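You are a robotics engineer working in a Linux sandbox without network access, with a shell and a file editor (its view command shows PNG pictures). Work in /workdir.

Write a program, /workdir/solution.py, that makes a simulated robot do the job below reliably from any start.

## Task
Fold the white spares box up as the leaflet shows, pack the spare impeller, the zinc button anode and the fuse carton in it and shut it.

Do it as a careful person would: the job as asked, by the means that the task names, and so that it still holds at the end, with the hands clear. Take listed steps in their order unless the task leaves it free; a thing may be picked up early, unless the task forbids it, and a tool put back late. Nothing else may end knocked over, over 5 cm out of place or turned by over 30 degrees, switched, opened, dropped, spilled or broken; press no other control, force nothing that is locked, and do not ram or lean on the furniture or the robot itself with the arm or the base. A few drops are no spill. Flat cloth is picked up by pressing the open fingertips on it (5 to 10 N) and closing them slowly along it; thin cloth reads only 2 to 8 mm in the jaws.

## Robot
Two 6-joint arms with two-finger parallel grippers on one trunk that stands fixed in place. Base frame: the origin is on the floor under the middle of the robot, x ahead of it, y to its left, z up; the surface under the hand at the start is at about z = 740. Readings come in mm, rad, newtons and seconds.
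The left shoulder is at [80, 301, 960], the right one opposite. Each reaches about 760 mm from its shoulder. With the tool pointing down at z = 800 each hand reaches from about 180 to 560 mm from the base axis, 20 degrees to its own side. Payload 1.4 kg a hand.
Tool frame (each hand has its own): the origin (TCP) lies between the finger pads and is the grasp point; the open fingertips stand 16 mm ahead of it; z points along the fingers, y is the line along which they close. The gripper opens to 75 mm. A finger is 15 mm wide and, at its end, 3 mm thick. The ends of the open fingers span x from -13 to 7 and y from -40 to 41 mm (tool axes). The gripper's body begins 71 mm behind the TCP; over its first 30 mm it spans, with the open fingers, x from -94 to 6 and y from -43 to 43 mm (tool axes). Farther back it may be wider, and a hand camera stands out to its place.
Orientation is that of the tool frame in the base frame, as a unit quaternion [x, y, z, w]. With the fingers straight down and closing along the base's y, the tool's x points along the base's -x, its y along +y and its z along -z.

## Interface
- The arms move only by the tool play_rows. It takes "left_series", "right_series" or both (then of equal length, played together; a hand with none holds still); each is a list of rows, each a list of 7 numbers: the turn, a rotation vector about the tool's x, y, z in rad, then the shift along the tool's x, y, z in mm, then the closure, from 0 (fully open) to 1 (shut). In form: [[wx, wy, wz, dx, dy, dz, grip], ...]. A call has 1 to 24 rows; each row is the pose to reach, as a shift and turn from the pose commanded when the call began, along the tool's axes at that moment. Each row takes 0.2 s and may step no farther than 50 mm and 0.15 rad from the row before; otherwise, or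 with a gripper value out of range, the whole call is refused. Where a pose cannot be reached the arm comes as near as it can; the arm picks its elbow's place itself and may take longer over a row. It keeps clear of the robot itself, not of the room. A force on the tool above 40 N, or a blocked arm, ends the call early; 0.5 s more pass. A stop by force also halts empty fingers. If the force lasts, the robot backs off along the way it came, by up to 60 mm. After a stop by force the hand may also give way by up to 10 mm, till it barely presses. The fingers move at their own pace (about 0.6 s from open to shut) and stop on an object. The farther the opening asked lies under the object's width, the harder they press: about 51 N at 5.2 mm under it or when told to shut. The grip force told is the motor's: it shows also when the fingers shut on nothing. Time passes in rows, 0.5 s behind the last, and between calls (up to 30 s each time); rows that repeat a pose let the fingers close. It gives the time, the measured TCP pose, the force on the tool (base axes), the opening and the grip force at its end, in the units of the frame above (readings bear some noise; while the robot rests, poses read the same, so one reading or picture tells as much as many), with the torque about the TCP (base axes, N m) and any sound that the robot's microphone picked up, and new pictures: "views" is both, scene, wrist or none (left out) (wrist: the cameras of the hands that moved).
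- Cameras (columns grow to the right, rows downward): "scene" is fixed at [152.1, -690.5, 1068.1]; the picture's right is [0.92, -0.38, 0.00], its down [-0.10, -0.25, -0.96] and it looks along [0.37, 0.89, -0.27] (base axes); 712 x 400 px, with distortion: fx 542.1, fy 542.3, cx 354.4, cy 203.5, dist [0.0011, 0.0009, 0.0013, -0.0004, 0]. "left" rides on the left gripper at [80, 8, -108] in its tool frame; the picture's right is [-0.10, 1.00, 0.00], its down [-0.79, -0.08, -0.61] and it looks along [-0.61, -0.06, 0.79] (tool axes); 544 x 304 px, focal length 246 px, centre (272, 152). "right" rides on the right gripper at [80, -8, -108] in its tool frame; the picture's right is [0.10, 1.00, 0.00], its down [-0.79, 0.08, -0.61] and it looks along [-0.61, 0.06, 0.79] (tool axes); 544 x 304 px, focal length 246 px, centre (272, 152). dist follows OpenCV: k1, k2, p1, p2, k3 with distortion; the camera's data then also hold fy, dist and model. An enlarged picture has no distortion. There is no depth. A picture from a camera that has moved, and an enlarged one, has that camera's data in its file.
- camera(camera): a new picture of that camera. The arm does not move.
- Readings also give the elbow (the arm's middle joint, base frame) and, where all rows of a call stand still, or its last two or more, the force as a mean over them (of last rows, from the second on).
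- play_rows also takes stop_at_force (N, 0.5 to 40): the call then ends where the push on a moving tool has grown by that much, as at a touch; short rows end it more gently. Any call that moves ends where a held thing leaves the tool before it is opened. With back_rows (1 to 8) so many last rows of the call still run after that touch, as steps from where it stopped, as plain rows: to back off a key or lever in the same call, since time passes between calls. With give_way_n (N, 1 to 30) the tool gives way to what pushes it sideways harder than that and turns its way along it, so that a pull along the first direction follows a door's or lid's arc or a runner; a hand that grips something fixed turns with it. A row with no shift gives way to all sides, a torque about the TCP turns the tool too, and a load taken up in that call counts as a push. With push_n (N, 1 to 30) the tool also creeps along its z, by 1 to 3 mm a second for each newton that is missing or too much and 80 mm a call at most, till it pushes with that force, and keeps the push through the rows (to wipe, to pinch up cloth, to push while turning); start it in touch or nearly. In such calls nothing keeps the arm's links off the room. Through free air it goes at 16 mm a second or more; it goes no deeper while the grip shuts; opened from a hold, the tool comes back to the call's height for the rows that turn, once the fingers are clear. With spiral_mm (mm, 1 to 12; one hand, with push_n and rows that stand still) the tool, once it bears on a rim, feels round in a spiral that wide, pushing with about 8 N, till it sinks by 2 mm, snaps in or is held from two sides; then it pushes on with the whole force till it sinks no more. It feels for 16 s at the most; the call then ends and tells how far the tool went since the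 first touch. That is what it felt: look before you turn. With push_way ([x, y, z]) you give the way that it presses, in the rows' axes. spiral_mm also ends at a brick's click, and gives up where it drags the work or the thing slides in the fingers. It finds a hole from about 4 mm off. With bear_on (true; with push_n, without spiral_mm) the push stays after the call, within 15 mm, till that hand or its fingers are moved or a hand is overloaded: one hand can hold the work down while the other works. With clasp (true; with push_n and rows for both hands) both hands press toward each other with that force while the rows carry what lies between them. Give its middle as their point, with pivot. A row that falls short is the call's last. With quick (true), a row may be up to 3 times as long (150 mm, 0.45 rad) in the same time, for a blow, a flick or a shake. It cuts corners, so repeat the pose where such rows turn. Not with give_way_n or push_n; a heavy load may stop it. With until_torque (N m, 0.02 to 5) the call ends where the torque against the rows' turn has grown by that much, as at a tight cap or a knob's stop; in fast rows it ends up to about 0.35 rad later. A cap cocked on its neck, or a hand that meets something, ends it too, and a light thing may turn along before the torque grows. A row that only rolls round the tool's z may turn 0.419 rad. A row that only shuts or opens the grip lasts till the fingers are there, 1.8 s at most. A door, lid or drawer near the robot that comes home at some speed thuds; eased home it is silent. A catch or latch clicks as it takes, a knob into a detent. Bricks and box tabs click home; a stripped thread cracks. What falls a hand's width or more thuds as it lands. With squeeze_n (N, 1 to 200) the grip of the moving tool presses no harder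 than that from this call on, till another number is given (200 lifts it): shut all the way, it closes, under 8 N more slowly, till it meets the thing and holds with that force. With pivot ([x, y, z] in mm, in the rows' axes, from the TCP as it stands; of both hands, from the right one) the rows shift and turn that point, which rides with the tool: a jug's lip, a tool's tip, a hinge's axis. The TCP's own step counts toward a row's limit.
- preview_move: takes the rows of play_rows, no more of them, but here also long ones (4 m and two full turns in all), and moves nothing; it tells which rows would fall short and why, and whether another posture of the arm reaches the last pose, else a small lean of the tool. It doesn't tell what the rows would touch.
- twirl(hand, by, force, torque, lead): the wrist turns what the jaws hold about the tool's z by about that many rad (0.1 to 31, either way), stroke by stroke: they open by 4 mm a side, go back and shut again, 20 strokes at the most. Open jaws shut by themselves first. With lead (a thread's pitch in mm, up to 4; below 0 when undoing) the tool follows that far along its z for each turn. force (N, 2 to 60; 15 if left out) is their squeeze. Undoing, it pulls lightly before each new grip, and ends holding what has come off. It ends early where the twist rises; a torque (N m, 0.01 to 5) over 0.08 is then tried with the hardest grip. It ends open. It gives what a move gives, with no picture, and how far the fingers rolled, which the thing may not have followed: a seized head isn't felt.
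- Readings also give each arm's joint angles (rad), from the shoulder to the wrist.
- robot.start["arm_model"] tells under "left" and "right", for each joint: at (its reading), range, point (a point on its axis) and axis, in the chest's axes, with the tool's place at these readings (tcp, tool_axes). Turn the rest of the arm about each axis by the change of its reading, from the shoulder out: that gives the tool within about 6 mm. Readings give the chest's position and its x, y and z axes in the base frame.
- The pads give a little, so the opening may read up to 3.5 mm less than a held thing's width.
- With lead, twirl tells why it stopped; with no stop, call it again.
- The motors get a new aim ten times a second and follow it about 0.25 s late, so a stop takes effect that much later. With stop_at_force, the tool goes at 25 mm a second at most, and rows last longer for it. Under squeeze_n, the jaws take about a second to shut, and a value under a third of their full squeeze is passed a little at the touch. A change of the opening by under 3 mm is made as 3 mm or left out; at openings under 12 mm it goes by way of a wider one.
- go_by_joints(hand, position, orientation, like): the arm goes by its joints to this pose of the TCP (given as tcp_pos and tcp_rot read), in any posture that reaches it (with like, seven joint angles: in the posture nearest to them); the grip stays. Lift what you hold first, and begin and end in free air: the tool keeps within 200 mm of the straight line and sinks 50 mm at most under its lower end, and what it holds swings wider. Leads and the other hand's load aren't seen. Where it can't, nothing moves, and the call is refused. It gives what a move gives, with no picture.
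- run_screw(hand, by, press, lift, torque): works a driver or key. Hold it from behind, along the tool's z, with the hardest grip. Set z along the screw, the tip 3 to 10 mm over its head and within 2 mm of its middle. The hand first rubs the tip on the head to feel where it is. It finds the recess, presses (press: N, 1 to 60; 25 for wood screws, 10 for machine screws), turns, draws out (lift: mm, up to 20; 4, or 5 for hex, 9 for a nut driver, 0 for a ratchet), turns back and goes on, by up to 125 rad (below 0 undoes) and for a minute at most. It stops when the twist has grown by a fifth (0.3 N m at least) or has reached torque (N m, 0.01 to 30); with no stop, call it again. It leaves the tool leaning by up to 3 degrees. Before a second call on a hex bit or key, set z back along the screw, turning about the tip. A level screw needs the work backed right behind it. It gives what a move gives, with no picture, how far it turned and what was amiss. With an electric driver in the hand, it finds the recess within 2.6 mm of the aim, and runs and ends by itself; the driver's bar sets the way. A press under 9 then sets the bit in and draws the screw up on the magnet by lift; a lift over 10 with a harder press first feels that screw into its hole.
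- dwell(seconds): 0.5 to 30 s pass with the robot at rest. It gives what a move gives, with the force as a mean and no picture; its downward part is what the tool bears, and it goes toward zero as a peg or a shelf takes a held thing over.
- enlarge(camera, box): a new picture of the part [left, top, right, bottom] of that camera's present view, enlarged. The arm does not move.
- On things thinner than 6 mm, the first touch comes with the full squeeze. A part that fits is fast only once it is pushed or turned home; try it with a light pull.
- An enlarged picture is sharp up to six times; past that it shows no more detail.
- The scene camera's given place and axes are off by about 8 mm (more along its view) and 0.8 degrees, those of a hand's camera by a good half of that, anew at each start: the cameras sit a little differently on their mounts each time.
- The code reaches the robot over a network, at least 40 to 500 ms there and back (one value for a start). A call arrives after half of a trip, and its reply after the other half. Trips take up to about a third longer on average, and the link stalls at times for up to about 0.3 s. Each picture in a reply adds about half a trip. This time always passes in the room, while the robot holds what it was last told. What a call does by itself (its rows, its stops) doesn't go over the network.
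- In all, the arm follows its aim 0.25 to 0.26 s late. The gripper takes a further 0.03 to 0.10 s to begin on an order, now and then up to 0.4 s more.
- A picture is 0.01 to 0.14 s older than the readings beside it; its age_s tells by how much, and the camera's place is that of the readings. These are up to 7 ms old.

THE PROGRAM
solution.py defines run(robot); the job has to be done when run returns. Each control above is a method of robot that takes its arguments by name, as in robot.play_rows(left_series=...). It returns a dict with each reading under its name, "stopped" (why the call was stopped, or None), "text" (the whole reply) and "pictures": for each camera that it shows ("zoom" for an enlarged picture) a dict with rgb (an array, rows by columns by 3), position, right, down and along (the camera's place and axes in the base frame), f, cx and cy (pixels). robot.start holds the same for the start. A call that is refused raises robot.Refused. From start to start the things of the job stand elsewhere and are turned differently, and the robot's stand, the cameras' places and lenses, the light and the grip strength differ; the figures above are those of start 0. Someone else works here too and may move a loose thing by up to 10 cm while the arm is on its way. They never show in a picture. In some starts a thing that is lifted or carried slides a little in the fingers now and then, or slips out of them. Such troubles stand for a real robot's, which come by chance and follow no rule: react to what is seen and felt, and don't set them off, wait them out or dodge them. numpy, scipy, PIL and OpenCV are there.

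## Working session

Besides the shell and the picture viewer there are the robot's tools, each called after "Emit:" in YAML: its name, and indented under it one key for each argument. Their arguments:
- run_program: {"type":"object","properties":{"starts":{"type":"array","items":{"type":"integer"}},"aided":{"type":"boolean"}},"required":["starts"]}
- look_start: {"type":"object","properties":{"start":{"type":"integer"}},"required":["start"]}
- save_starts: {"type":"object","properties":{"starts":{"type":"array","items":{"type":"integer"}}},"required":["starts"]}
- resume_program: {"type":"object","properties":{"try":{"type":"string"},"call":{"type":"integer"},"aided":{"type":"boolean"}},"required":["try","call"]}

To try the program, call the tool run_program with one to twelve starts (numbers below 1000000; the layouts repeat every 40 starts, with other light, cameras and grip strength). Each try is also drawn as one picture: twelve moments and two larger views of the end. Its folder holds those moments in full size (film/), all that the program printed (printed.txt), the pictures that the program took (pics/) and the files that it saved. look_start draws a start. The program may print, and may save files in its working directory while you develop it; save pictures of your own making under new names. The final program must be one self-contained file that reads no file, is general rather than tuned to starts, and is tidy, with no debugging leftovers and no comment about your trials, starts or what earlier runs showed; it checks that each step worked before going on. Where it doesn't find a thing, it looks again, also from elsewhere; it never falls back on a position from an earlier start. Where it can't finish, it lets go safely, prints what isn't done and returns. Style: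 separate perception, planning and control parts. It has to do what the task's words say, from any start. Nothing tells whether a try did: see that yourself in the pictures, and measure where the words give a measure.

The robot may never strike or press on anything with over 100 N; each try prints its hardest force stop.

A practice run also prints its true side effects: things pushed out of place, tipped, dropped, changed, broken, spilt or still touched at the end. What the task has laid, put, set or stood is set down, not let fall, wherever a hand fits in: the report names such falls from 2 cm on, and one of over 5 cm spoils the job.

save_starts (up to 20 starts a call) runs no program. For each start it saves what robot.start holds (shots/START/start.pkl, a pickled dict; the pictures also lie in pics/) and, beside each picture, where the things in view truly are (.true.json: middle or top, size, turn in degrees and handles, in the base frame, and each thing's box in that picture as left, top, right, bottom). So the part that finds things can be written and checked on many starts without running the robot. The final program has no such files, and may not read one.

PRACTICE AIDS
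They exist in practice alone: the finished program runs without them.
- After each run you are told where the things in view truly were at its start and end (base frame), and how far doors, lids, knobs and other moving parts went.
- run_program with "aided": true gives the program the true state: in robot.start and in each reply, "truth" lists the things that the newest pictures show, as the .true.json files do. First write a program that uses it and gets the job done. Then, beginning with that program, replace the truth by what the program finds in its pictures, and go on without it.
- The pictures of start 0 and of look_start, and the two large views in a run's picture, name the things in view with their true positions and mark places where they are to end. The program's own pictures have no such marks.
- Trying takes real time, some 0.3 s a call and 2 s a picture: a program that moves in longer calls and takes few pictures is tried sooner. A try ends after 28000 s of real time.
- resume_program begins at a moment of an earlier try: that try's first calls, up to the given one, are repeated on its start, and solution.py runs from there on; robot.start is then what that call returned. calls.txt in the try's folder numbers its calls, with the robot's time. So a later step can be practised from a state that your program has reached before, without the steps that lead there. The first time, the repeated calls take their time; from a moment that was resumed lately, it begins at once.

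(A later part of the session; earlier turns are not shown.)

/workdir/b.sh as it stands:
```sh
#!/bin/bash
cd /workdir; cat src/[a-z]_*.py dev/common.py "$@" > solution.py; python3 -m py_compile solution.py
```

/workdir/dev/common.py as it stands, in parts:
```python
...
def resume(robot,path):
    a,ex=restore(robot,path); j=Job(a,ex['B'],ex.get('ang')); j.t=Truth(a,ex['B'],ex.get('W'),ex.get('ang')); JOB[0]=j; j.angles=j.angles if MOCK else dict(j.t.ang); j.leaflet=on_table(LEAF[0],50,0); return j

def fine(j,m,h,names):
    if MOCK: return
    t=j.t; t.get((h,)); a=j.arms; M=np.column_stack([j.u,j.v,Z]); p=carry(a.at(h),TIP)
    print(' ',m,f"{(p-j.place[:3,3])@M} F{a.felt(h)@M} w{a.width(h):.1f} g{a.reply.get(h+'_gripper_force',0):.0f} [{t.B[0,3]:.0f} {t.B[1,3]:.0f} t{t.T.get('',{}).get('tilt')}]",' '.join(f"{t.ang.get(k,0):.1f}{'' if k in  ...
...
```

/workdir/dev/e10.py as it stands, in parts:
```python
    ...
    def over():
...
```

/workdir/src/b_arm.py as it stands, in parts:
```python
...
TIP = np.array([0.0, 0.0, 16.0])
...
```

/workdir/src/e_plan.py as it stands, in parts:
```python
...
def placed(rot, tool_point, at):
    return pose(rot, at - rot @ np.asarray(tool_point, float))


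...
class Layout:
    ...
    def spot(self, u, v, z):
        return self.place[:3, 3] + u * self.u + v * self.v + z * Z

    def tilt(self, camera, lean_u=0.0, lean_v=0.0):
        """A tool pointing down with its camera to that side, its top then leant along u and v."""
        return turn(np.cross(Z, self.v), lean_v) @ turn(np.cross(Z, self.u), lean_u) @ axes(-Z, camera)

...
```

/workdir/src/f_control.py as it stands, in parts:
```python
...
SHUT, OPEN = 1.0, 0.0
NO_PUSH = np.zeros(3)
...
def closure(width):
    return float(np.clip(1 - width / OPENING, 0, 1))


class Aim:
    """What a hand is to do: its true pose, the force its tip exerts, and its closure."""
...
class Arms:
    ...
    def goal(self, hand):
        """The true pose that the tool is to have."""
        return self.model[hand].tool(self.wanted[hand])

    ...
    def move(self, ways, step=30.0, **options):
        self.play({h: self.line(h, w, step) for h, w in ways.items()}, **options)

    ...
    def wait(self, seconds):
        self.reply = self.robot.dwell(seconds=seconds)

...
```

```bash
cd /workdir; ls runs/035_start35 runs/034_start35; for r in 031 032 033 034 035; do echo == $r; cat runs/${r}_start35/printed.txt | cut -c1-170; done
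```

```text
runs/034_start35:
calls.txt
film
film.png
over.pkl
pics
printed.txt
solution.py

runs/035_start35:
calls.txt
film
film.png
over.pkl
pics
printed.txt
solution.py
== 031
  low l [ 1.2 58.9 16.3] e[1.4 0.8 3.3] F[-0.2 -0.5 -4.4] w39.7 [357 42 179.1 t0] inner=52 top=91
  50 l [ 1.8 65.5 15.5] e[1.9 1.4 2.5] F[ 0.2 -0.6 -1.7] w27.0 [357 42 179.1 t0] inner=60 top=96
  squeeze l [ 1.7 73.1 17.4] e[1.9 2.  5.4] F[ 0.2 -0.1 -3.1] w8.6 [357 42 179.0 t0] inner=111 top=69
39.1
  5 l [ 0.9 72.7 17.4] e[1.1 1.6 5.5] F[ 0.3 -0.1  2.1] w8.6 [357 42 179.0 t0] inner=111 top=69
  10 l [ 0.8 72.8 19.3] e[1.  1.7 7.3] F[ 0.3 -0.2  5.9] w8.6 [357 42 179.0 t0] inner=111 top=69
  15 l [ 1.3 72.4 23.5] e[ 1.5  1.3 11.5] F[ 0.4 -0.8  8.4] w8.6 [357 41 179.0 t2] b=2 inner=112 top=68
  open l [ 5.6 67.  31.8] e[ 4.4 -5.5  8.3] F[ 0.2  0.9 -2.1] w29.7 [357 42 179.0 t0] f=86 inner=78 top=65
over () calls 207-222 [357 42 179.0 t0] backE+=87 backE-=87 front=86 frontE+=89 frontE-=89 inner=78 side+=89 side-=89 top=65
DUMP over 222
== 032
  squeeze l [ 0.8 73.2 17.1] e[1.  2.1 5.1] F[ 0.3 -0.1 -2.8] w8.6 [357 42 179.0 t0] inner=110 top=70
  (20, 0, 35.2) l [ 0.8 74.  18. ] e[0.2 0.7 0.9] F[-0.2  0.   0.4] w8.6 [357 42 179.0 t0] inner=110 top=70
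  (10, 0, 35.5) l [ 0.8 74.  18. ] e[0.2 0.7 0.9] F[-0.2  0.   0.4] w8.6 [357 42 179.0 t0] inner=110 top=70
  (10, 12, 35.7) l [ 1.4 74.1 16.4] e[ 0.7  0.8 -0.6] F[ -0.2   0.  -10.8] w8.6 [357 42 179.0 t0] inner=110 top=70
  (20, 20, 35.3) l [ 1.  74.7 15.6] e[ 0.4  1.4 -1.5] F[ -0.3   0.  -18.2] w8.6 [357 42 179.0 t0] inner=110 top=70
  (8, 10, 35.3) l [ 0.7 73.7 17. ] e[ 0.1  0.4 -0.1] F[-0.2  0.1 -8.7] w8.6 [357 42 179.0 t0] inner=110 top=70
  open l [-1.5 74.8 13.4] e[-2.   1.1 -3.6] F[0.2 0.  2.6] w29.7 [357 42 179.0 t0] inner=109 top=70
over () calls 207-224 [357 42 179.0 t0] backE+=87 backE-=87 front=90 frontE+=90? frontE-=90? inner=109 side+=89 side-=89 top=70
DUMP over 224
== 033
  up l [ 0.6 75.  76.4] e[ 0.4  0.8 -0.5] F[-0.   0.1  2.8] w29.7 [357 42 179.0 t0] 
  free l [ 0.6 75.  76.4] e[ 0.4  0.8 -0.5] F[-0.   0.1  2.8] w29.7 [357 42 179.0 t0] 
  above l [-1.2 71.7 65.4] e[-1.   0.6 -2.6] F[-0.1  0.1 -0.4] w0.0 [357 42 179.0 t0] 
  3 l [-3.1 72.8 57.7] e[-3.   1.7 -0.3] F[ 0.4  0.1 -4.6] w0.0 [357 42 179.0 t0] 
  8 l [-3.7 72.8 56.9] e[-3.5  1.7 -1.1] F[ 0.4  0.2 -9.1] w0.0 [357 42 179.0 t0] 
  14 l [-3.4 73.  56.1] e[-3.2  1.8 -1.9] F[  0.2   0.1 -14.5] w0.0 [357 42 179.0 t0] 
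clock: 588.9
left_tcp_pos: [355.4, 119.4, 814.1]
left_tcp_rot: [0.734, 0.68, 0.003, 0.008]
left_wrist_force: [0.3, 1.1, 15.5]
left_mean force: [0.26, -0.08, 15.59]
left_moment: [0.03, 0.04, 0.02]
left_grip_width: 0.0
left_gripper_force: 17.1
left_joint angles: [0.656, 0.52, 0.0, 1.854, 0.752, 1.574, -0.991]
left_elbow: [179.9, 208.0, 1189.1]
right_tcp_pos: [215.2, -497.5, 1046.7]
right_tcp_rot: [0.435, 0.896, -0.053, 0.065]
right_wrist_force: [-0.6, -0.6, 0.0]
right_mean force: [0.34, -0.37, -0.38]
right_moment: [-0.02, -0.01, 0.0]
right_grip_width: 0.0
right_gripper_force: 0.0
right_joint angles: [-0.881, -0.028, 0.0, 1.573, 1.436, 1.611, 0.019]
right_elbow: [68.0, -309.9, 1224.1]
left joints allow a turn about the tool's z of: [1.047, -3.142]
chest position: [-0.2, -0.2, 959.9]
chest axes: [[1.0, 0.0, 0.0002], [0.0, 1.0, 0.0001], [-0.0002, -0.0001, 1.0]]
  20 l [-4.  72.3 55.3] e[-3.9  1.2 -2.6] F[  0.3   0.3 -20.9] w0.0 [357 42 179.0 t0] 
  26 l [-6.4 72.8 54. ] e[-6.2  1.7 -4. ] F[  0.1   0.4 -26.2] w0.0 [357 42 179.0 t0] 
  32 l [-7.8 74.3 50.2] e[-7.6  3.2 -7.8] F[ -0.4   0.3 -30.4] w0.0 [357 42 179.0 t0] inner=108
clock: 595.1
left_tcp_pos: [351.2, 121.1, 807.9]
left_tcp_rot: [0.734, 0.679, -0.002, -0.004]
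left_wrist_force: [0.9, -0.4, 29.2]
left_mean force: [0.52, -0.31, 29.95]
left_moment: [-0.02, 0.03, 0.01]
left_grip_width: 0.0
left_gripper_force: 16.9
left_joint angles: [0.658, 0.539, 0.0, 1.854, 0.757, 1.569, -0.99]
left_elbow: [182.9, 205.0, 1187.1]
right_tcp_pos: [215.1, -497.5, 1046.8]
right_tcp_rot: [0.435, 0.896, -0.053, 0.065]
right_wrist_force: [0.1, -0.3, -0.2]
right_mean force: [0.64, -0.37, 0.02]
right_moment: [0.0, -0.01, 0.02]
right_grip_width: 0.0
right_gripper_force: 0.2
right_joint angles: [-0.881, -0.03, 0.0, 1.571, 1.436, 1.611, 0.019]
right_elbow: [68.0, -309.9, 1224.1]
left joints allow a turn about the tool's z of: [1.047, -3.142]
chest position: [-0.3, -0.2, 959.9]
chest axes: [[1.0, 0.0, 0.0003], [0.0, 1.0, 0.0001], [-0.0003, -0.0001, 1.0]]
  off l [ 0.5 71.9 98.4] e[0.7 0.8 0.4] F[-0.5 -0.2  1.7] w0.0 [357 42 179.0 t0] 
over () calls 225-251 [357 42 179.0 t0] backE+=87 backE-=87 front=90 frontE+=90? frontE-=90? inner=108 side+=89 side-=89 top=70
DUMP over 251
== 034
  2 [-1.6 86.9 10.5] F[0.3 1.7 1.4] w32.1 g1 [358 43 t0] 89.8 69.7 107.7
  5 [-2.6 88.  10. ] F[0.3 4.6 2. ] w32.4 g3 [358 43 t0] 89.8 69.7 107.7
  8 [-2.5 89.4 10. ] F[0.2 7.4 1.8] w32.7 g4 [358 43 t0] 89.8 69.7 107.8
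  11 [-2.5 90.6 10.1] F[ 0.2 10.2  1.7] w32.9 g5 [358 43 t0] 89.8 69.7 108.1
  14 [-3.1 94.  10. ] F[ 0.1 12.6  1.4] w33.2 g5 [358 44 t0] 89.9 70.7 109.4
  17 [ -4.2 100.2  10. ] F[-0.1 14.5  1.4] w33.2 g6 [358 49 t0] 89.9 72.2 107.9
  down [-3.8 99.4  9.3] F[-0.3 12.6 -4.3] w33.2 g6 [358 50 t0] 89.8 75.4 104.9
  off [ 0.8 76.2  6.8] F[-0.4 -0.3  0.4] w32.1 g0 [358 50 t0] 89.6 80.0 99.1
over () calls 252-278 [358 50 179.3 t0] backE+=87 backE-=87 front=90 frontE+=90? frontE-=90? inner=99 side+=89 side-=89 top=80
DUMP over 278
== 035
  TEXT 288 heard: click, click
  3 [-3.6 70.3 56.4] F[ 0.4  0.1 -4.7] w0.0 g30 [358 49 t0] 89.5 80.4 98.7
  8 [-4.1 69.8 55.8] F[ 0.4  0.2 -9.4] w0.0 g29 [358 49 t0] 89.6 80.4 98.7
  14 [-4.6 69.9 55.4] F[  0.3   0.2 -15.1] w0.0 g30 [358 49 t0] 89.5 82.0 97.1
  20 [-5. 69. 54.] F[  0.2   0.3 -21. ] w0.0 g30 [358 49 t0] 89.6 86.7 92.5
  26 [-6.2 69.4 52.4] F[ -0.    0.3 -26.2] w0.0 g30 [358 49 t0] 89.6 89.9 89.4
  32 [-8.7 71.6 48.3] F[ -0.6   0.2 -30.2] w0.0 g30 [358 49 t0] 89.6 90.1 89.1
  off [ 0.5 69.6 98.6] F[-0.1 -0.2  0.1] w0.0 g30 [358 49 t0] 89.5 90.2 89.0
  later [ 0.5 69.6 98.6] F[-0.1 -0.2  0.1] w0.0 g30 [358 49 t0] 89.5 90.2 89.0
over () calls 279-303 [358 49 179.4 t0] backE+=87 backE-=87 front=90 frontE+=90? frontE-=90? inner=89 side+=89 side-=89 top=90
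DUMP over 303
```

```bash
cd /workdir && for r in 032 034 035; do echo == $r; awk '/^def run\(/{p=1} p' runs/${r}_start35/solution.py; done; echo == 030; cut -c1-150 runs/030_start35/printed.txt; echo == 029; cut -c1-150 runs/029_start35/printed.txt;  awk '/^def run\(/{p=1} p' runs/029_start35/solution.py
```

```text
== 032
def run(robot):
    j=resume(robot,'/workdir/runs/030_start35/over.pkl'); F,L=j.front_hand,j.lid_hand; a=j.arms
    a.move({L:[Aim(a.goal(L),-20*Z)]})
    j.touching=('inner','front','top')
    def over():
        S=lambda vi,z,vo=78,push=NO_PUSH:Aim(placed(j.tilt(-j.u),TIP,j.spot(0,(vi+vo)/2,z)),push,closure(vo-vi))
        a.move({F:[S(38,22),S(38,13)]},5,squeeze_n=200)
        a.move({F:[S(50,13)]*3},5)
        T=S(64,12).T
        a.move({F:[Aim(T,grip=SHUT)]*6}); j.note('squeeze',F)
        T=shifted(a.at(F),0*Z)
        for s,f in((20,0),(10,0),(10,12),(20,20),(8,10)):
            a.move({F:[Aim(T,-f*Z)]*4},squeeze_n=s); j.note((s,f,a.reply['left_gripper_force']),F)
        a.move({F:[Aim(a.at(F),grip=closure(30))]*4}); j.note('open',F)
    step(j,'over',over,save='over')
== 034
def run(robot):
    j=resume(robot,'/workdir/runs/033_start35/over.pkl'); F,L=j.front_hand,j.lid_hand; a=j.arms
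    j.touching=('inner','front','top'); N=('front','top','inner')
    def over():
        j.park(F); j.hold_floor(L,30,41,25)
        S=lambda vi,z,vo=78,push=NO_PUSH:Aim(placed(j.tilt(-j.u),TIP,j.spot(0,(vi+vo)/2,z)),push,closure(vo-vi))
        j.reach(F,S(60,12,92).T,closure(32))
        for f in(2,5,8,11,14,17):
            a.move({F:[S(68,12,100,f*j.v)]*3},5); fine(j,f,F,N)
        a.move({F:[S(68,6,100,15*j.v)]*3},5); fine(j,'down',F,N)
        a.move({F:[S(68,6,100),S(58,8,90)]},5); fine(j,'off',F,N)
    step(j,'over',over,save='over')
== 035
def run(robot):
    j=resume(robot,'/workdir/runs/034_start35/over.pkl'); F,L=j.front_hand,j.lid_hand; a=j.arms
    j.touching=('inner','front','top'); N=('front','top','inner')
    def over():
        a.move({F:[shifted(a.goal(F),60*Z)]},10)
        j.let_go_floor(L); j.park(L)
        T=placed(j.tilt(j.v),TIP,j.spot(0,70,57))
        j.reach(F,shifted(T,10*Z),SHUT)
        for f in(3,8,14,20,26,32):
            a.move({F:[Aim(T,-f*Z)]*3},5); fine(j,f,F,N)
        a.move({F:[T,shifted(T,40*Z)]}); fine(j,'off',F,N)
        robot.dwell(seconds=20); fine(j,'later',F,N)
    step(j,'over',over,save='over')
== 030
ear ('front', -1) calls 120-128 [357 40 179.6 t0] backE+=-13 backE-=-13 frontE+=-3? frontE-=87 side+=88? side-=88
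ear ('front', 1) calls 128-136 [357 40 179.6 t0] backE+=-13 backE-=-13 frontE+=87 frontE-=87 side+=88 side-=88?
ear ('back', -1) calls 144-152 [357 40 179.5 t0] backE+=-13? backE-=87 frontE+=87 frontE-=87 side+=88 side-=88
ear ('back', 1) calls 152-160 [356 40 179.3 t0] backE+=87 backE-=87 frontE+=87 frontE-=87 side+=88 side-=88
front () calls 168-176 [357 40 179.2 t0] backE+=87 backE-=87 front=38 frontE+=87 frontE-=87 inner=1 side+=88 side-=88 top=1
DUMP up 176
  (55, 97) l [ 0.2 83.8 87.6] e[0.4 0.6 0.9] F[-0.3 -3.  -4.3] w59.7 [357 40 179.2 t0] f=90 fE+=90 fE-=90 inner=13 top=15
  (42, 86) l [-0.3 69.2 76.6] e[-0.1 -1.8 -1.6] F[-0.2 -1.4 -3.9] w59.9 [357 40 179.2 t0] f=90 fE+=90 fE-=90 inner=13 top=39
  (34, 73) l [-0.3 61.9 65.1] e[-0.1 -1.7 -2.6] F[-0.2 -0.3 -4.8] w59.9 [357 40 179.2 t0] f=90 fE+=90 fE-=90 inner=13 top=60
  (31, 63) l [-0.1 59.2 56. ] e[ 0.1 -0.2 -4.5] F[-0.2  0.6 -4.6] w57.0 [357 40 179.2 t0] f=90 fE+=90 fE-=90 inner=12 top=74
  (31, 55) l [-0.  58.1 44.7] e[ 0.2 -0.4 -7.9] F[-0.5  0.8 -4.5] w54.0 [357 40 179.2 t0] f=90 fE+=90 fE-=90 inner=12 side-=89 top=90
  (31, 48) l [ 0.3 59.  37.9] e[ 0.5  1.5 -7.8] F[-0.4  0.2 -6.9] w54.0 [357 40 179.2 t0] f=90 fE+=90 fE-=90 inner=13 side+=90 side-=90 top=97
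  (33, 40) l [-0.3 58.7 32.8] e[-0.1  1.2 -5. ] F[-0.4  0.3 -7.5] w49.1 [357 40 179.2 t0] f=90 fE+=90 fE-=90 inner=18 side+=90 side-=90 top=98
  (37, 32) l [ 0.2 58.2 26.7] e[ 0.4 -0.3 -3.4] F[ 0.   0.4 -6.4] w43.2 [357 40 179.2 t0] f=90 fE+=90 fE-=90 inner=28 side+=90 side-=90 top=98
  (45, 24) l [ 0.2 62.7 22.5] e[0.4 0.7 0. ] F[-0.1  0.  -5.7] w32.4 [357 40 179.2 t0] f=90 fE+=90 fE-=90 inner=43 side+=90 side-=90 top=98
!! 197 stopped in row 3 (left hand): the held thing left the tool; the commanded pose is now the measured o []
  (55, 20) l [-0.7 66.  21.9] e[0. 0. 0.] F[0. 0. 0.] w22.1 [357 40 179.1 t0] f=90 fE+=90 fE-=90 inner=60 side+=90 side-=90 top=98
  (64, 18) l [-0.2 65.6 23.5] e[-0.  -5.5  5.5] F[ 0.2  1.2 -3.7] w19.7 [357 37 179.1 t1] f=89 fE+=90 fE-=90 inner=65 side+=90 side-=90 top=96
  squeeze l [-0.2 65.6 23.5] e[-0.  -5.5  5.5] F[ 0.2  1.2 -3.7] w19.4 [357 37 179.0 t1] f=89 fE+=90 fE-=90 inner=66 side+=90 side-=90 top=95
  open l [ 0.8 67.8 20.8] e[ 1.  -3.3  2.8] F[-0.   0.3 -2.1] w27.3 [357 42 179.1 t0] f=89 fE+=90 fE-=90 inner=57 side+=90 side-=90 top=95
over () calls 176-205 [357 42 179.1 t0] backE+=87 backE-=87 front=88 frontE+=90 frontE-=90 inner=55 side+=90 side-=90 top=94
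DUMP over 205
== 029
hold ('right', 55, 41, 22) calls 90-95 [357 40 179.5 t0] backE+=-2? backE-=-7 frontE+=-1 frontE-=1? side+=84 side-=85
  over l [59.5 36.2 28.2] e[-1.4  1.5  3.9] F[ -2.6  -1.  -11.3] w0.0 [357 40 179.5 t0] bE-=-22 fE-=-23 side-=144
  held l [59.5 36.2 28.2] e[-1.4  1.5  3.9] F[ -2.6  -1.  -11.3] w0.0 [357 40 179.5 t0] bE-=-28 fE-=-28 side-=146
press (-1,) calls 95-105 [357 40 179.6 t0] backE+=-2 backE-=-13 frontE+=-1? frontE-=-4 side+=84 side-=87
  over l [-63.3  36.3  28.7] e[-2.   1.6  4.3] F[  5.   -2.6 -14.8] w0.0 [357 40 179.6 t0] fE+=-22 side+=144
  held l [-63.3  36.3  28.7] e[-2.   1.6  4.3] F[  5.   -2.6 -14.8] w0.0 [357 40 179.6 t0] fE+=-28 side+=147
press (1,) calls 105-114 [357 40 179.5 t0] backE+=-2? backE-=-13 frontE+=-3 frontE-=-4? side+=88 side-=87
DUMP sides 114
def run(robot):
    j=resume(robot,'/workdir/runs/025_start35/sides.pkl'); F,L=j.front_hand,j.lid_hand; a=j.arms
    j.let_go_floor(L)
    step(j,'hold',j.hold_floor,L,55,41,22)
    step(j,'press',j.press_side,j.far)
    step(j,'press',j.press_side,-j.far,save='sides')
```

```bash
cd /workdir && cat > dev/e17.py <<'E'
def run(robot):
    j=resume(robot,'/workdir/runs/030_start35/over.pkl'); F,L=j.front_hand,j.lid_hand; a=j.arms
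    a.move({L:[Aim(a.goal(L),-18*Z)]})
    j.touching=('inner','front','top'); N=('front','top','inner')
    S=lambda vi,z,vo=78,push=NO_PUSH:Aim(placed(j.tilt(-j.u),TIP,j.spot(0,(vi+vo)/2,z)),push,closure(vo-vi))
    a.move({F:[S(38,22),S(38,10)]},5,squeeze_n=200)
    a.move({F:[S(50,10)]*3},5); fine(j,'50',F,N)
    T=S(66,9).T
    a.move({F:[Aim(T,grip=SHUT)]*6}); fine(j,'squeeze',F,N)
    for s in(6,10,14,18,24):
        a.move({F:[Aim(T,grip=closure(18))]*4}); fine(j,'open',F,N)
        a.move({F:[Aim(T,grip=SHUT)]*8},squeeze_n=s); fine(j,s,F,N)
        a.wait(4); fine(j,'wait',F,N)
    a.move({F:[Aim(T,grip=closure(18))]*4}); fine(j,'open',F,N)
E
./b.sh dev/e17.py
```

```text
(no output)
```

Emit:
resume_program:
  try: "030_start35"
  call: 205
  aided: true

```text
start 35: the program ran to its end; ended at 604 s after 39 calls; force stops 0; side effects: spares box is still touched; picture: runs/051_start35/film.png
truly, at the start (base frame, mm): white spares box middle [354.0, 55.0, 741.0], turned -178.0 degrees; spare impeller middle [314.0, 360.0, 751.0], turned 137.0 degrees; white spares box inside top [354.0, 53.0, 743.0], turned -178.0 degrees; zinc button anode middle [408.0, 293.0, 750.0], turned 128.0 degrees; fuse carton middle [422.0, -425.0, 750.0], turned 141.0 degrees; white spares box right back ear middle [234.0, -52.0, 741.0], turned to 0.0 degrees (shut 90.0, open 0.0); white spares box right lid wing middle [248.0, -153.0, 741.0], turned to 0.0 degrees (shut 90.0, open 0.0); white spares box back wall middle [357.0, -48.0, 741.0], turned to -0.0 degrees (shut 90.0, open 0.0); white spares box lid middle [361.0, -146.0, 741.0], turned to 0.0 degrees (shut 90.0, open 0.0); white spares box right side middle [231.0, 51.0, 741.0],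 turned to -0.0 degrees (shut 90.0, open 0.0); white spares box inner wall middle [348.0, 217.0, 741.0], turned to -0.0 degrees (shut 90.0, open 0.0); white spares box wall top middle [349.0, 188.0, 741.0], turned to -0.0 degrees (shut 90.0, open 0.0); white spares box front wall middle [350.0, 158.0, 741.0], turned to -0.0 degrees (shut 90.0, open 0.0); white spares box right front ear middle [227.0, 153.0, 741.0], turned to -0.0 degrees (shut 90.0, open 0.0); white spares box lid flap middle [364.0, -240.0, 741.0], turned to 0.0 degrees (shut 90.0, open 0.0); white spares box left back ear middle [480.0, -43.0, 741.0], turned to 0.0 degrees (shut 90.0, open 0.0)
truly, at the end (base frame, mm): white spares box middle [357.0, 56.0, 741.0], turned 180.0 degrees; spare impeller middle [314.0, 360.0, 751.0], turned 137.0 degrees; white spares box inside top [357.0, 55.0, 743.0], turned 180.0 degrees; zinc button anode middle [443.0, 371.0, 750.0], turned 125.0 degrees; fuse carton middle [422.0, -425.0, 750.0], turned 141.0 degrees; white spares box front wall middle [357.0, 133.0, 768.0], turned to 89.8 degrees (shut 90.0, open 0.0); white spares box inner wall middle [357.0, 126.0, 771.0], turned to 108.9 degrees (shut 90.0, open 0.0); white spares box wall top middle [357.0, 130.0, 796.0], turned to 69.6 degrees (shut 90.0, open 0.0); white spares box back wall middle [356.0, -47.0, 741.0], turned to 0.2 degrees (shut 90.0, open 0.0); white spares box right back ear middle [289.0, -18.0, 769.0], turned to 86.7 degrees (shut 90.0, open 0.0); white spares box left back ear middle [424.0, -19.0, 769.0], turned to 86.7 degrees (shut 90.0, open 0.0); white spares box right side middle [260.0, 57.0, 768.0], turned to 88.6 degrees (shut 90.0, open 0.0); white spares box left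 side middle [454.0, 56.0, 768.0], turned to 88.6 degrees (shut 90.0, open 0.0); white spares box lid middle [356.0, -145.0, 742.0], turned to -0.2 degrees (shut 90.0, open 0.0); white spares box right lid wing middle [244.0, -148.0, 742.0], turned to 0.0 degrees (shut 90.0, open 0.0); white spares box left lid wing middle [468.0, -149.0, 742.0], turned to 0.0 degrees (shut 90.0, open 0.0)
truly, parts that move: white spares box right back ear turns from 90 (shut) to 0 (open) degrees: 0 at the start, -27.9 to 145.8 on the way, 86.7 at the end; white spares box right lid wing turns from 90 (shut) to 0 (open) degrees: 0 at the start, 0 to 0 on the way, 0 at the end; white spares box back wall turns from 90 (shut) to 0 (open) degrees: -0 at the start, -0.6 to 1.1 on the way, 0.2 at the end; white spares box lid turns from 90 (shut) to 0 (open) degrees: 0 at the start, -0.2 to 0.3 on the way, -0.2 at the end; white spares box right side turns from 90 (shut) to 0 (open) degrees: -0 at the start, -0 to 146.6 on the way, 88.6 at the end; white spares box inner wall turns from 90 (shut) to 0 (open) degrees: -0 at the start, -0 to 111.2 on the way, 108.9 at the end; white spares box wall top turns from 90 (shut) to 0 (open) degrees: -0 at the start, -0 to 98.3 on the way, 69.6 at the end; white spares box front wall turns from 90 (shut) to 0 (open) degrees: -0 at the start, -0.1 to 90.5 on the way, 89.8 at the end
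  50 [ 2.  65.8 11. ] F[-0.1 -0.3  0. ] w27.0 g2 [357 42 t0] 89.6 96.4 61.6
  squeeze [ 2.9 73.6 13.5] F[ 0.2 -0.3 -3.1] w8.4 g51 [357 42 t0] 90.0 68.9 111.2
  open [ 2.4 73.4 11.6] F[-0.   0.1 -0.9] w18.4 g0 [357 42 t0] 89.4 71.7 101.6
  6 [ 3.3 71.9 11.4] F[-0.1  0.4 -0.7] w13.5 g10 [357 42 t0] 89.4 71.0 103.1
  wait [ 3.3 71.9 11.4] F[-0.1  0.4 -0.7] w13.2 g8 [357 42 t0] 89.5 70.7 103.7
  open [ 3.1 72.4 10.8] F[-0.1  0.4 -0.4] w18.4 g0 [357 42 t0] 89.4 70.7 103.7
  10 [ 2.9 71.9 10.7] F[-0.1  0.4 -0.3] w13.0 g8 [357 42 t0] 89.5 70.4 104.4
  wait [ 2.9 71.9 10.7] F[-0.1  0.4 -0.3] w12.7 g7 [357 42 t0] 89.6 70.2 104.9
  open [ 3.2 72.5 10.7] F[-0.1  0.3 -0.4] w17.8 g0 [357 42 t0] 89.5 70.1 104.9
  14 [ 3.5 73.  10.6] F[-0.2  0.1 -0.1] w10.0 g10 [357 42 t0] 89.9 69.3 109.4
  wait [ 2.7 73.8 10.7] F[-0.2 -0.1 -0.3] w8.6 g31 [357 42 t0] 90.0 70.8 109.3
  open [ 2.5 74.  10.6] F[-0.1 -0.1 -0.4] w17.8 g0 [357 42 t0] 89.8 69.6 108.7
  18 [ 2.8 74.  10.8] F[-0.1  0.  -0.5] w8.6 g33 [357 42 t0] 90.0 70.7 109.5
  wait [ 2.8 74.  10.8] F[-0.1  0.  -0.5] w8.6 g33 [357 42 t0] 90.0 70.7 109.5
  open [ 2.6 74.1 10.7] F[-0.1 -0.  -0.5] w17.6 g0 [357 42 t0] 89.8 69.6 108.7
  24 [ 3.1 74.1 10.6] F[-0.2 -0.  -0.4] w8.6 g34 [357 42 t0] 89.9 72.1 108.1
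  wait [ 3.1 74.1 10.6] F[-0.2 -0.  -0.4] w8.6 g35 [357 42 t0] 89.9 72.1 108.1
  open [ 3.2 74.  10.4] F[-0.2 -0.  -0.2] w17.6 g0 [357 42 t0] 89.8 69.6 108.9
```

```bash
cd /workdir && python3 - <<'E'
p='dev/e17.py'; s=open(p).read()
s=s.replace("for s in(6,10,14,18,24):","a.wait(8)\n    for s in(10,9,8.2,7.5,6.8,6):").replace("a.move({F:[Aim(T,grip=SHUT)]*8},squeeze_n=s); fine(j,s,F,N)","a.move({F:[Aim(T,grip=closure(s))]*4}); fine(j,s,F,N)")
open(p,'w').write(s)
E
./b.sh dev/e17.py
```

```text
(no output)
```

Emit:
resume_program:
  try: "030_start35"
  call: 205
  aided: true

```text
start 35: the program ran to its end; ended at 619 s after 47 calls; force stops 0; side effects: spares box is still touched; picture: runs/052_start35/film.png
truly, at the start (base frame, mm): white spares box middle [354.0, 55.0, 741.0], turned -178.0 degrees; spare impeller middle [314.0, 360.0, 751.0], turned 137.0 degrees; white spares box inside top [354.0, 53.0, 743.0], turned -178.0 degrees; zinc button anode middle [408.0, 293.0, 750.0], turned 128.0 degrees; fuse carton middle [422.0, -425.0, 750.0], turned 141.0 degrees; white spares box right back ear middle [234.0, -52.0, 741.0], turned to 0.0 degrees (shut 90.0, open 0.0); white spares box right lid wing middle [248.0, -153.0, 741.0], turned to 0.0 degrees (shut 90.0, open 0.0); white spares box back wall middle [357.0, -48.0, 741.0], turned to -0.0 degrees (shut 90.0, open 0.0); white spares box lid middle [361.0, -146.0, 741.0], turned to 0.0 degrees (shut 90.0, open 0.0); white spares box right side middle [231.0, 51.0, 741.0], turned to -0.0 degrees (shut 90.0, open 0.0); white spares box inner wall middle [348.0, 217.0, 741.0], turned to -0.0 degrees (shut 90.0, open 0.0); white spares box wall top middle [349.0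, 188.0, 741.0], turned to -0.0 degrees (shut 90.0, open 0.0); white spares box front wall middle [350.0, 158.0, 741.0], turned to -0.0 degrees (shut 90.0, open 0.0); white spares box right front ear middle [227.0, 153.0, 741.0], turned to -0.0 degrees (shut 90.0, open 0.0); white spares box lid flap middle [364.0, -240.0, 741.0], turned to 0.0 degrees (shut 90.0, open 0.0); white spares box left back ear middle [480.0, -43.0, 741.0], turned to 0.0 degrees (shut 90.0, open 0.0)
truly, at the end (base frame, mm): white spares box middle [357.0, 56.0, 741.0], turned 180.0 degrees; spare impeller middle [314.0, 360.0, 751.0], turned 137.0 degrees; white spares box inside top [357.0, 54.0, 743.0], turned 180.0 degrees; zinc button anode middle [443.0, 371.0, 750.0], turned 125.0 degrees; fuse carton middle [422.0, -425.0, 750.0], turned 141.0 degrees; white spares box front wall middle [357.0, 133.0, 768.0], turned to 89.5 degrees (shut 90.0, open 0.0); white spares box inner wall middle [357.0, 126.0, 770.0], turned to 98.4 degrees (shut 90.0, open 0.0); white spares box wall top middle [357.0, 129.0, 795.0], turned to 80.7 degrees (shut 90.0, open 0.0); white spares box back wall middle [356.0, -47.0, 741.0], turned to 0.1 degrees (shut 90.0, open 0.0); white spares box right back ear middle [289.0, -19.0, 768.0], turned to 86.7 degrees (shut 90.0, open 0.0); white spares box left back ear middle [424.0, -19.0, 768.0], turned to 86.7 degrees (shut 90.0, open 0.0); white spares box right side middle [260.0, 56.0, 768.0], turned to 89.0 degrees (shut 90.0, open 0.0); white spares box left side middle [454.0, 55.0, 768.0], turned to 89.0 degrees (shut 90.0, open 0.0); white spares box lid middle [356.0, -145.0, 742.0], turned to -0.1 degrees (shut 90.0, open 0.0); white spares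 box right lid wing middle [244.0, -148.0, 742.0], turned to 0.0 degrees (shut 90.0, open 0.0); white spares box left lid wing middle [468.0, -149.0, 742.0], turned to 0.0 degrees (shut 90.0, open 0.0)
truly, parts that move: white spares box right back ear turns from 90 (shut) to 0 (open) degrees: 0 at the start, 0 to 86.8 on the way, 86.7 at the end; white spares box right lid wing turns from 90 (shut) to 0 (open) degrees: 0 at the start, 0 to 0 on the way, 0 at the end; white spares box back wall turns from 90 (shut) to 0 (open) degrees: -0 at the start, -0 to 0.1 on the way, 0.1 at the end; white spares box lid turns from 90 (shut) to 0 (open) degrees: 0 at the start, -0.1 to 0 on the way, -0.1 at the end; white spares box right side turns from 90 (shut) to 0 (open) degrees: -0 at the start, -0 to 90 on the way, 89 at the end; white spares box inner wall turns from 90 (shut) to 0 (open) degrees: -0 at the start, -0 to 110.5 on the way, 98.4 at the end; white spares box wall top turns from 90 (shut) to 0 (open) degrees: -0 at the start, -0 to 96.4 on the way, 80.7 at the end; white spares box front wall turns from 90 (shut) to 0 (open) degrees: -0 at the start, -0 to 90 on the way, 89.5 at the end
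  50 [ 1.5 66.1 10.3] F[ 0.2 -0.5 -0.7] w27.3 g2 [357 42 t0] 89.0 96.4 62.0
  squeeze [ 2.5 73.5 12.3] F[ 0.2 -0.3 -2.3] w8.4 g51 [357 42 t0] 90.0 69.6 110.5
  open [ 2.  74.7 10.8] F[-0.  -0.1 -0.6] w18.4 g0 [357 42 t0] 89.6 69.8 106.1
  TEXT 216 stopped in row 3 (left hand): the held thing left the tool; the commanded pose is now the measured one
!! 216 stopped in row 3 (left hand): the held thing left the tool; the commanded pose is now the measured o
  10 [ 1.1 72.2 10.5] F[-0.6 -0.4 -0.7] w8.6 g39 [357 42 t0] 89.8 76.3 104.0
  wait [ 1.1 72.2 10.5] F[-0.6 -0.4 -0.7] w8.6 g39 [357 42 t0] 89.8 76.3 104.0
  open [ 1.1 72.1 10.5] F[-0.5 -0.4 -0.7] w18.6 g0 [357 42 t0] 89.6 76.6 102.4
  9 [ 0.4 72.4  9. ] F[-0.3 -0.5 -0.7] w8.9 g25 [357 42 t0] 89.9 79.7 100.7
  TEXT 225 heard: click, click
  wait [ 0.4 72.4  9. ] F[-0.3 -0.5 -0.7] w9.2 g5 [357 42 t0] 89.6 80.4 100.0
  open [ 0.4 72.4  9. ] F[-0.3 -0.5 -0.7] w18.4 g0 [357 42 t0] 89.5 80.2 98.9
  8.2 [-0.8 72.7  8.1] F[-0.2 -0.4 -0.2] w8.9 g29 [357 42 t0] 89.7 80.5 99.9
  wait [-0.1 72.3  8.4] F[-0.3 -0.4 -0.5] w8.9 g28 [357 42 t0] 89.7 80.5 99.9
  open [-0.8 72.7  8.1] F[-0.2 -0.4 -0.2] w17.8 g0 [357 42 t0] 89.5 80.2 98.9
  7.5 [-0.5 73.2  8.1] F[-0.2 -0.4 -0.3] w8.6 g32 [357 42 t0] 89.6 80.7 99.8
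  wait [-0.5 73.2  8.1] F[-0.2 -0.4 -0.3] w8.6 g32 [357 42 t0] 89.6 80.7 99.8
  open [-0.5 73.2  8.1] F[-0.2 -0.4 -0.3] w17.8 g0 [357 42 t0] 89.5 80.4 98.8
  6.8 [-1.  72.4  8.1] F[-0.2 -0.4 -0.1] w8.6 g32 [357 42 t0] 89.6 80.9 99.5
  wait [-1.  72.4  8.1] F[-0.2 -0.4 -0.1] w8.6 g32 [357 42 t0] 89.7 80.9 99.5
  open [-0.6 71.8  8. ] F[-0.2 -0.2 -0.1] w17.8 g0 [357 42 t0] 89.5 80.6 98.5
  6 [-0.4 72.4  8. ] F[-0.3 -0.3 -0.1] w8.6 g34 [357 42 t0] 89.7 81.0 99.4
  wait [-0.4 72.4  8. ] F[-0.3 -0.3 -0.1] w8.6 g34 [357 42 t0] 89.7 81.0 99.4
  open [-1.1 72.1  8.1] F[-0.1 -0.2 -0.2] w17.8 g0 [357 42 t0] 89.5 80.7 98.4
```

```bash
cd /workdir && wc -l src/*.py dev/common.py && cat b.sh
```

```text
  120 src/a_geometry.py
  169 src/b_arm.py
   89 src/c_box.py
  206 src/d_see.py
  163 src/d_seeb.py
  227 src/e_plan.py
  174 src/f_control.py
  272 src/g_job.py
  163 dev/common.py
 1583 total
#!/bin/bash
cd /workdir; cat src/[a-z]_*.py dev/common.py "$@" > solution.py; python3 -m py_compile solution.py
```

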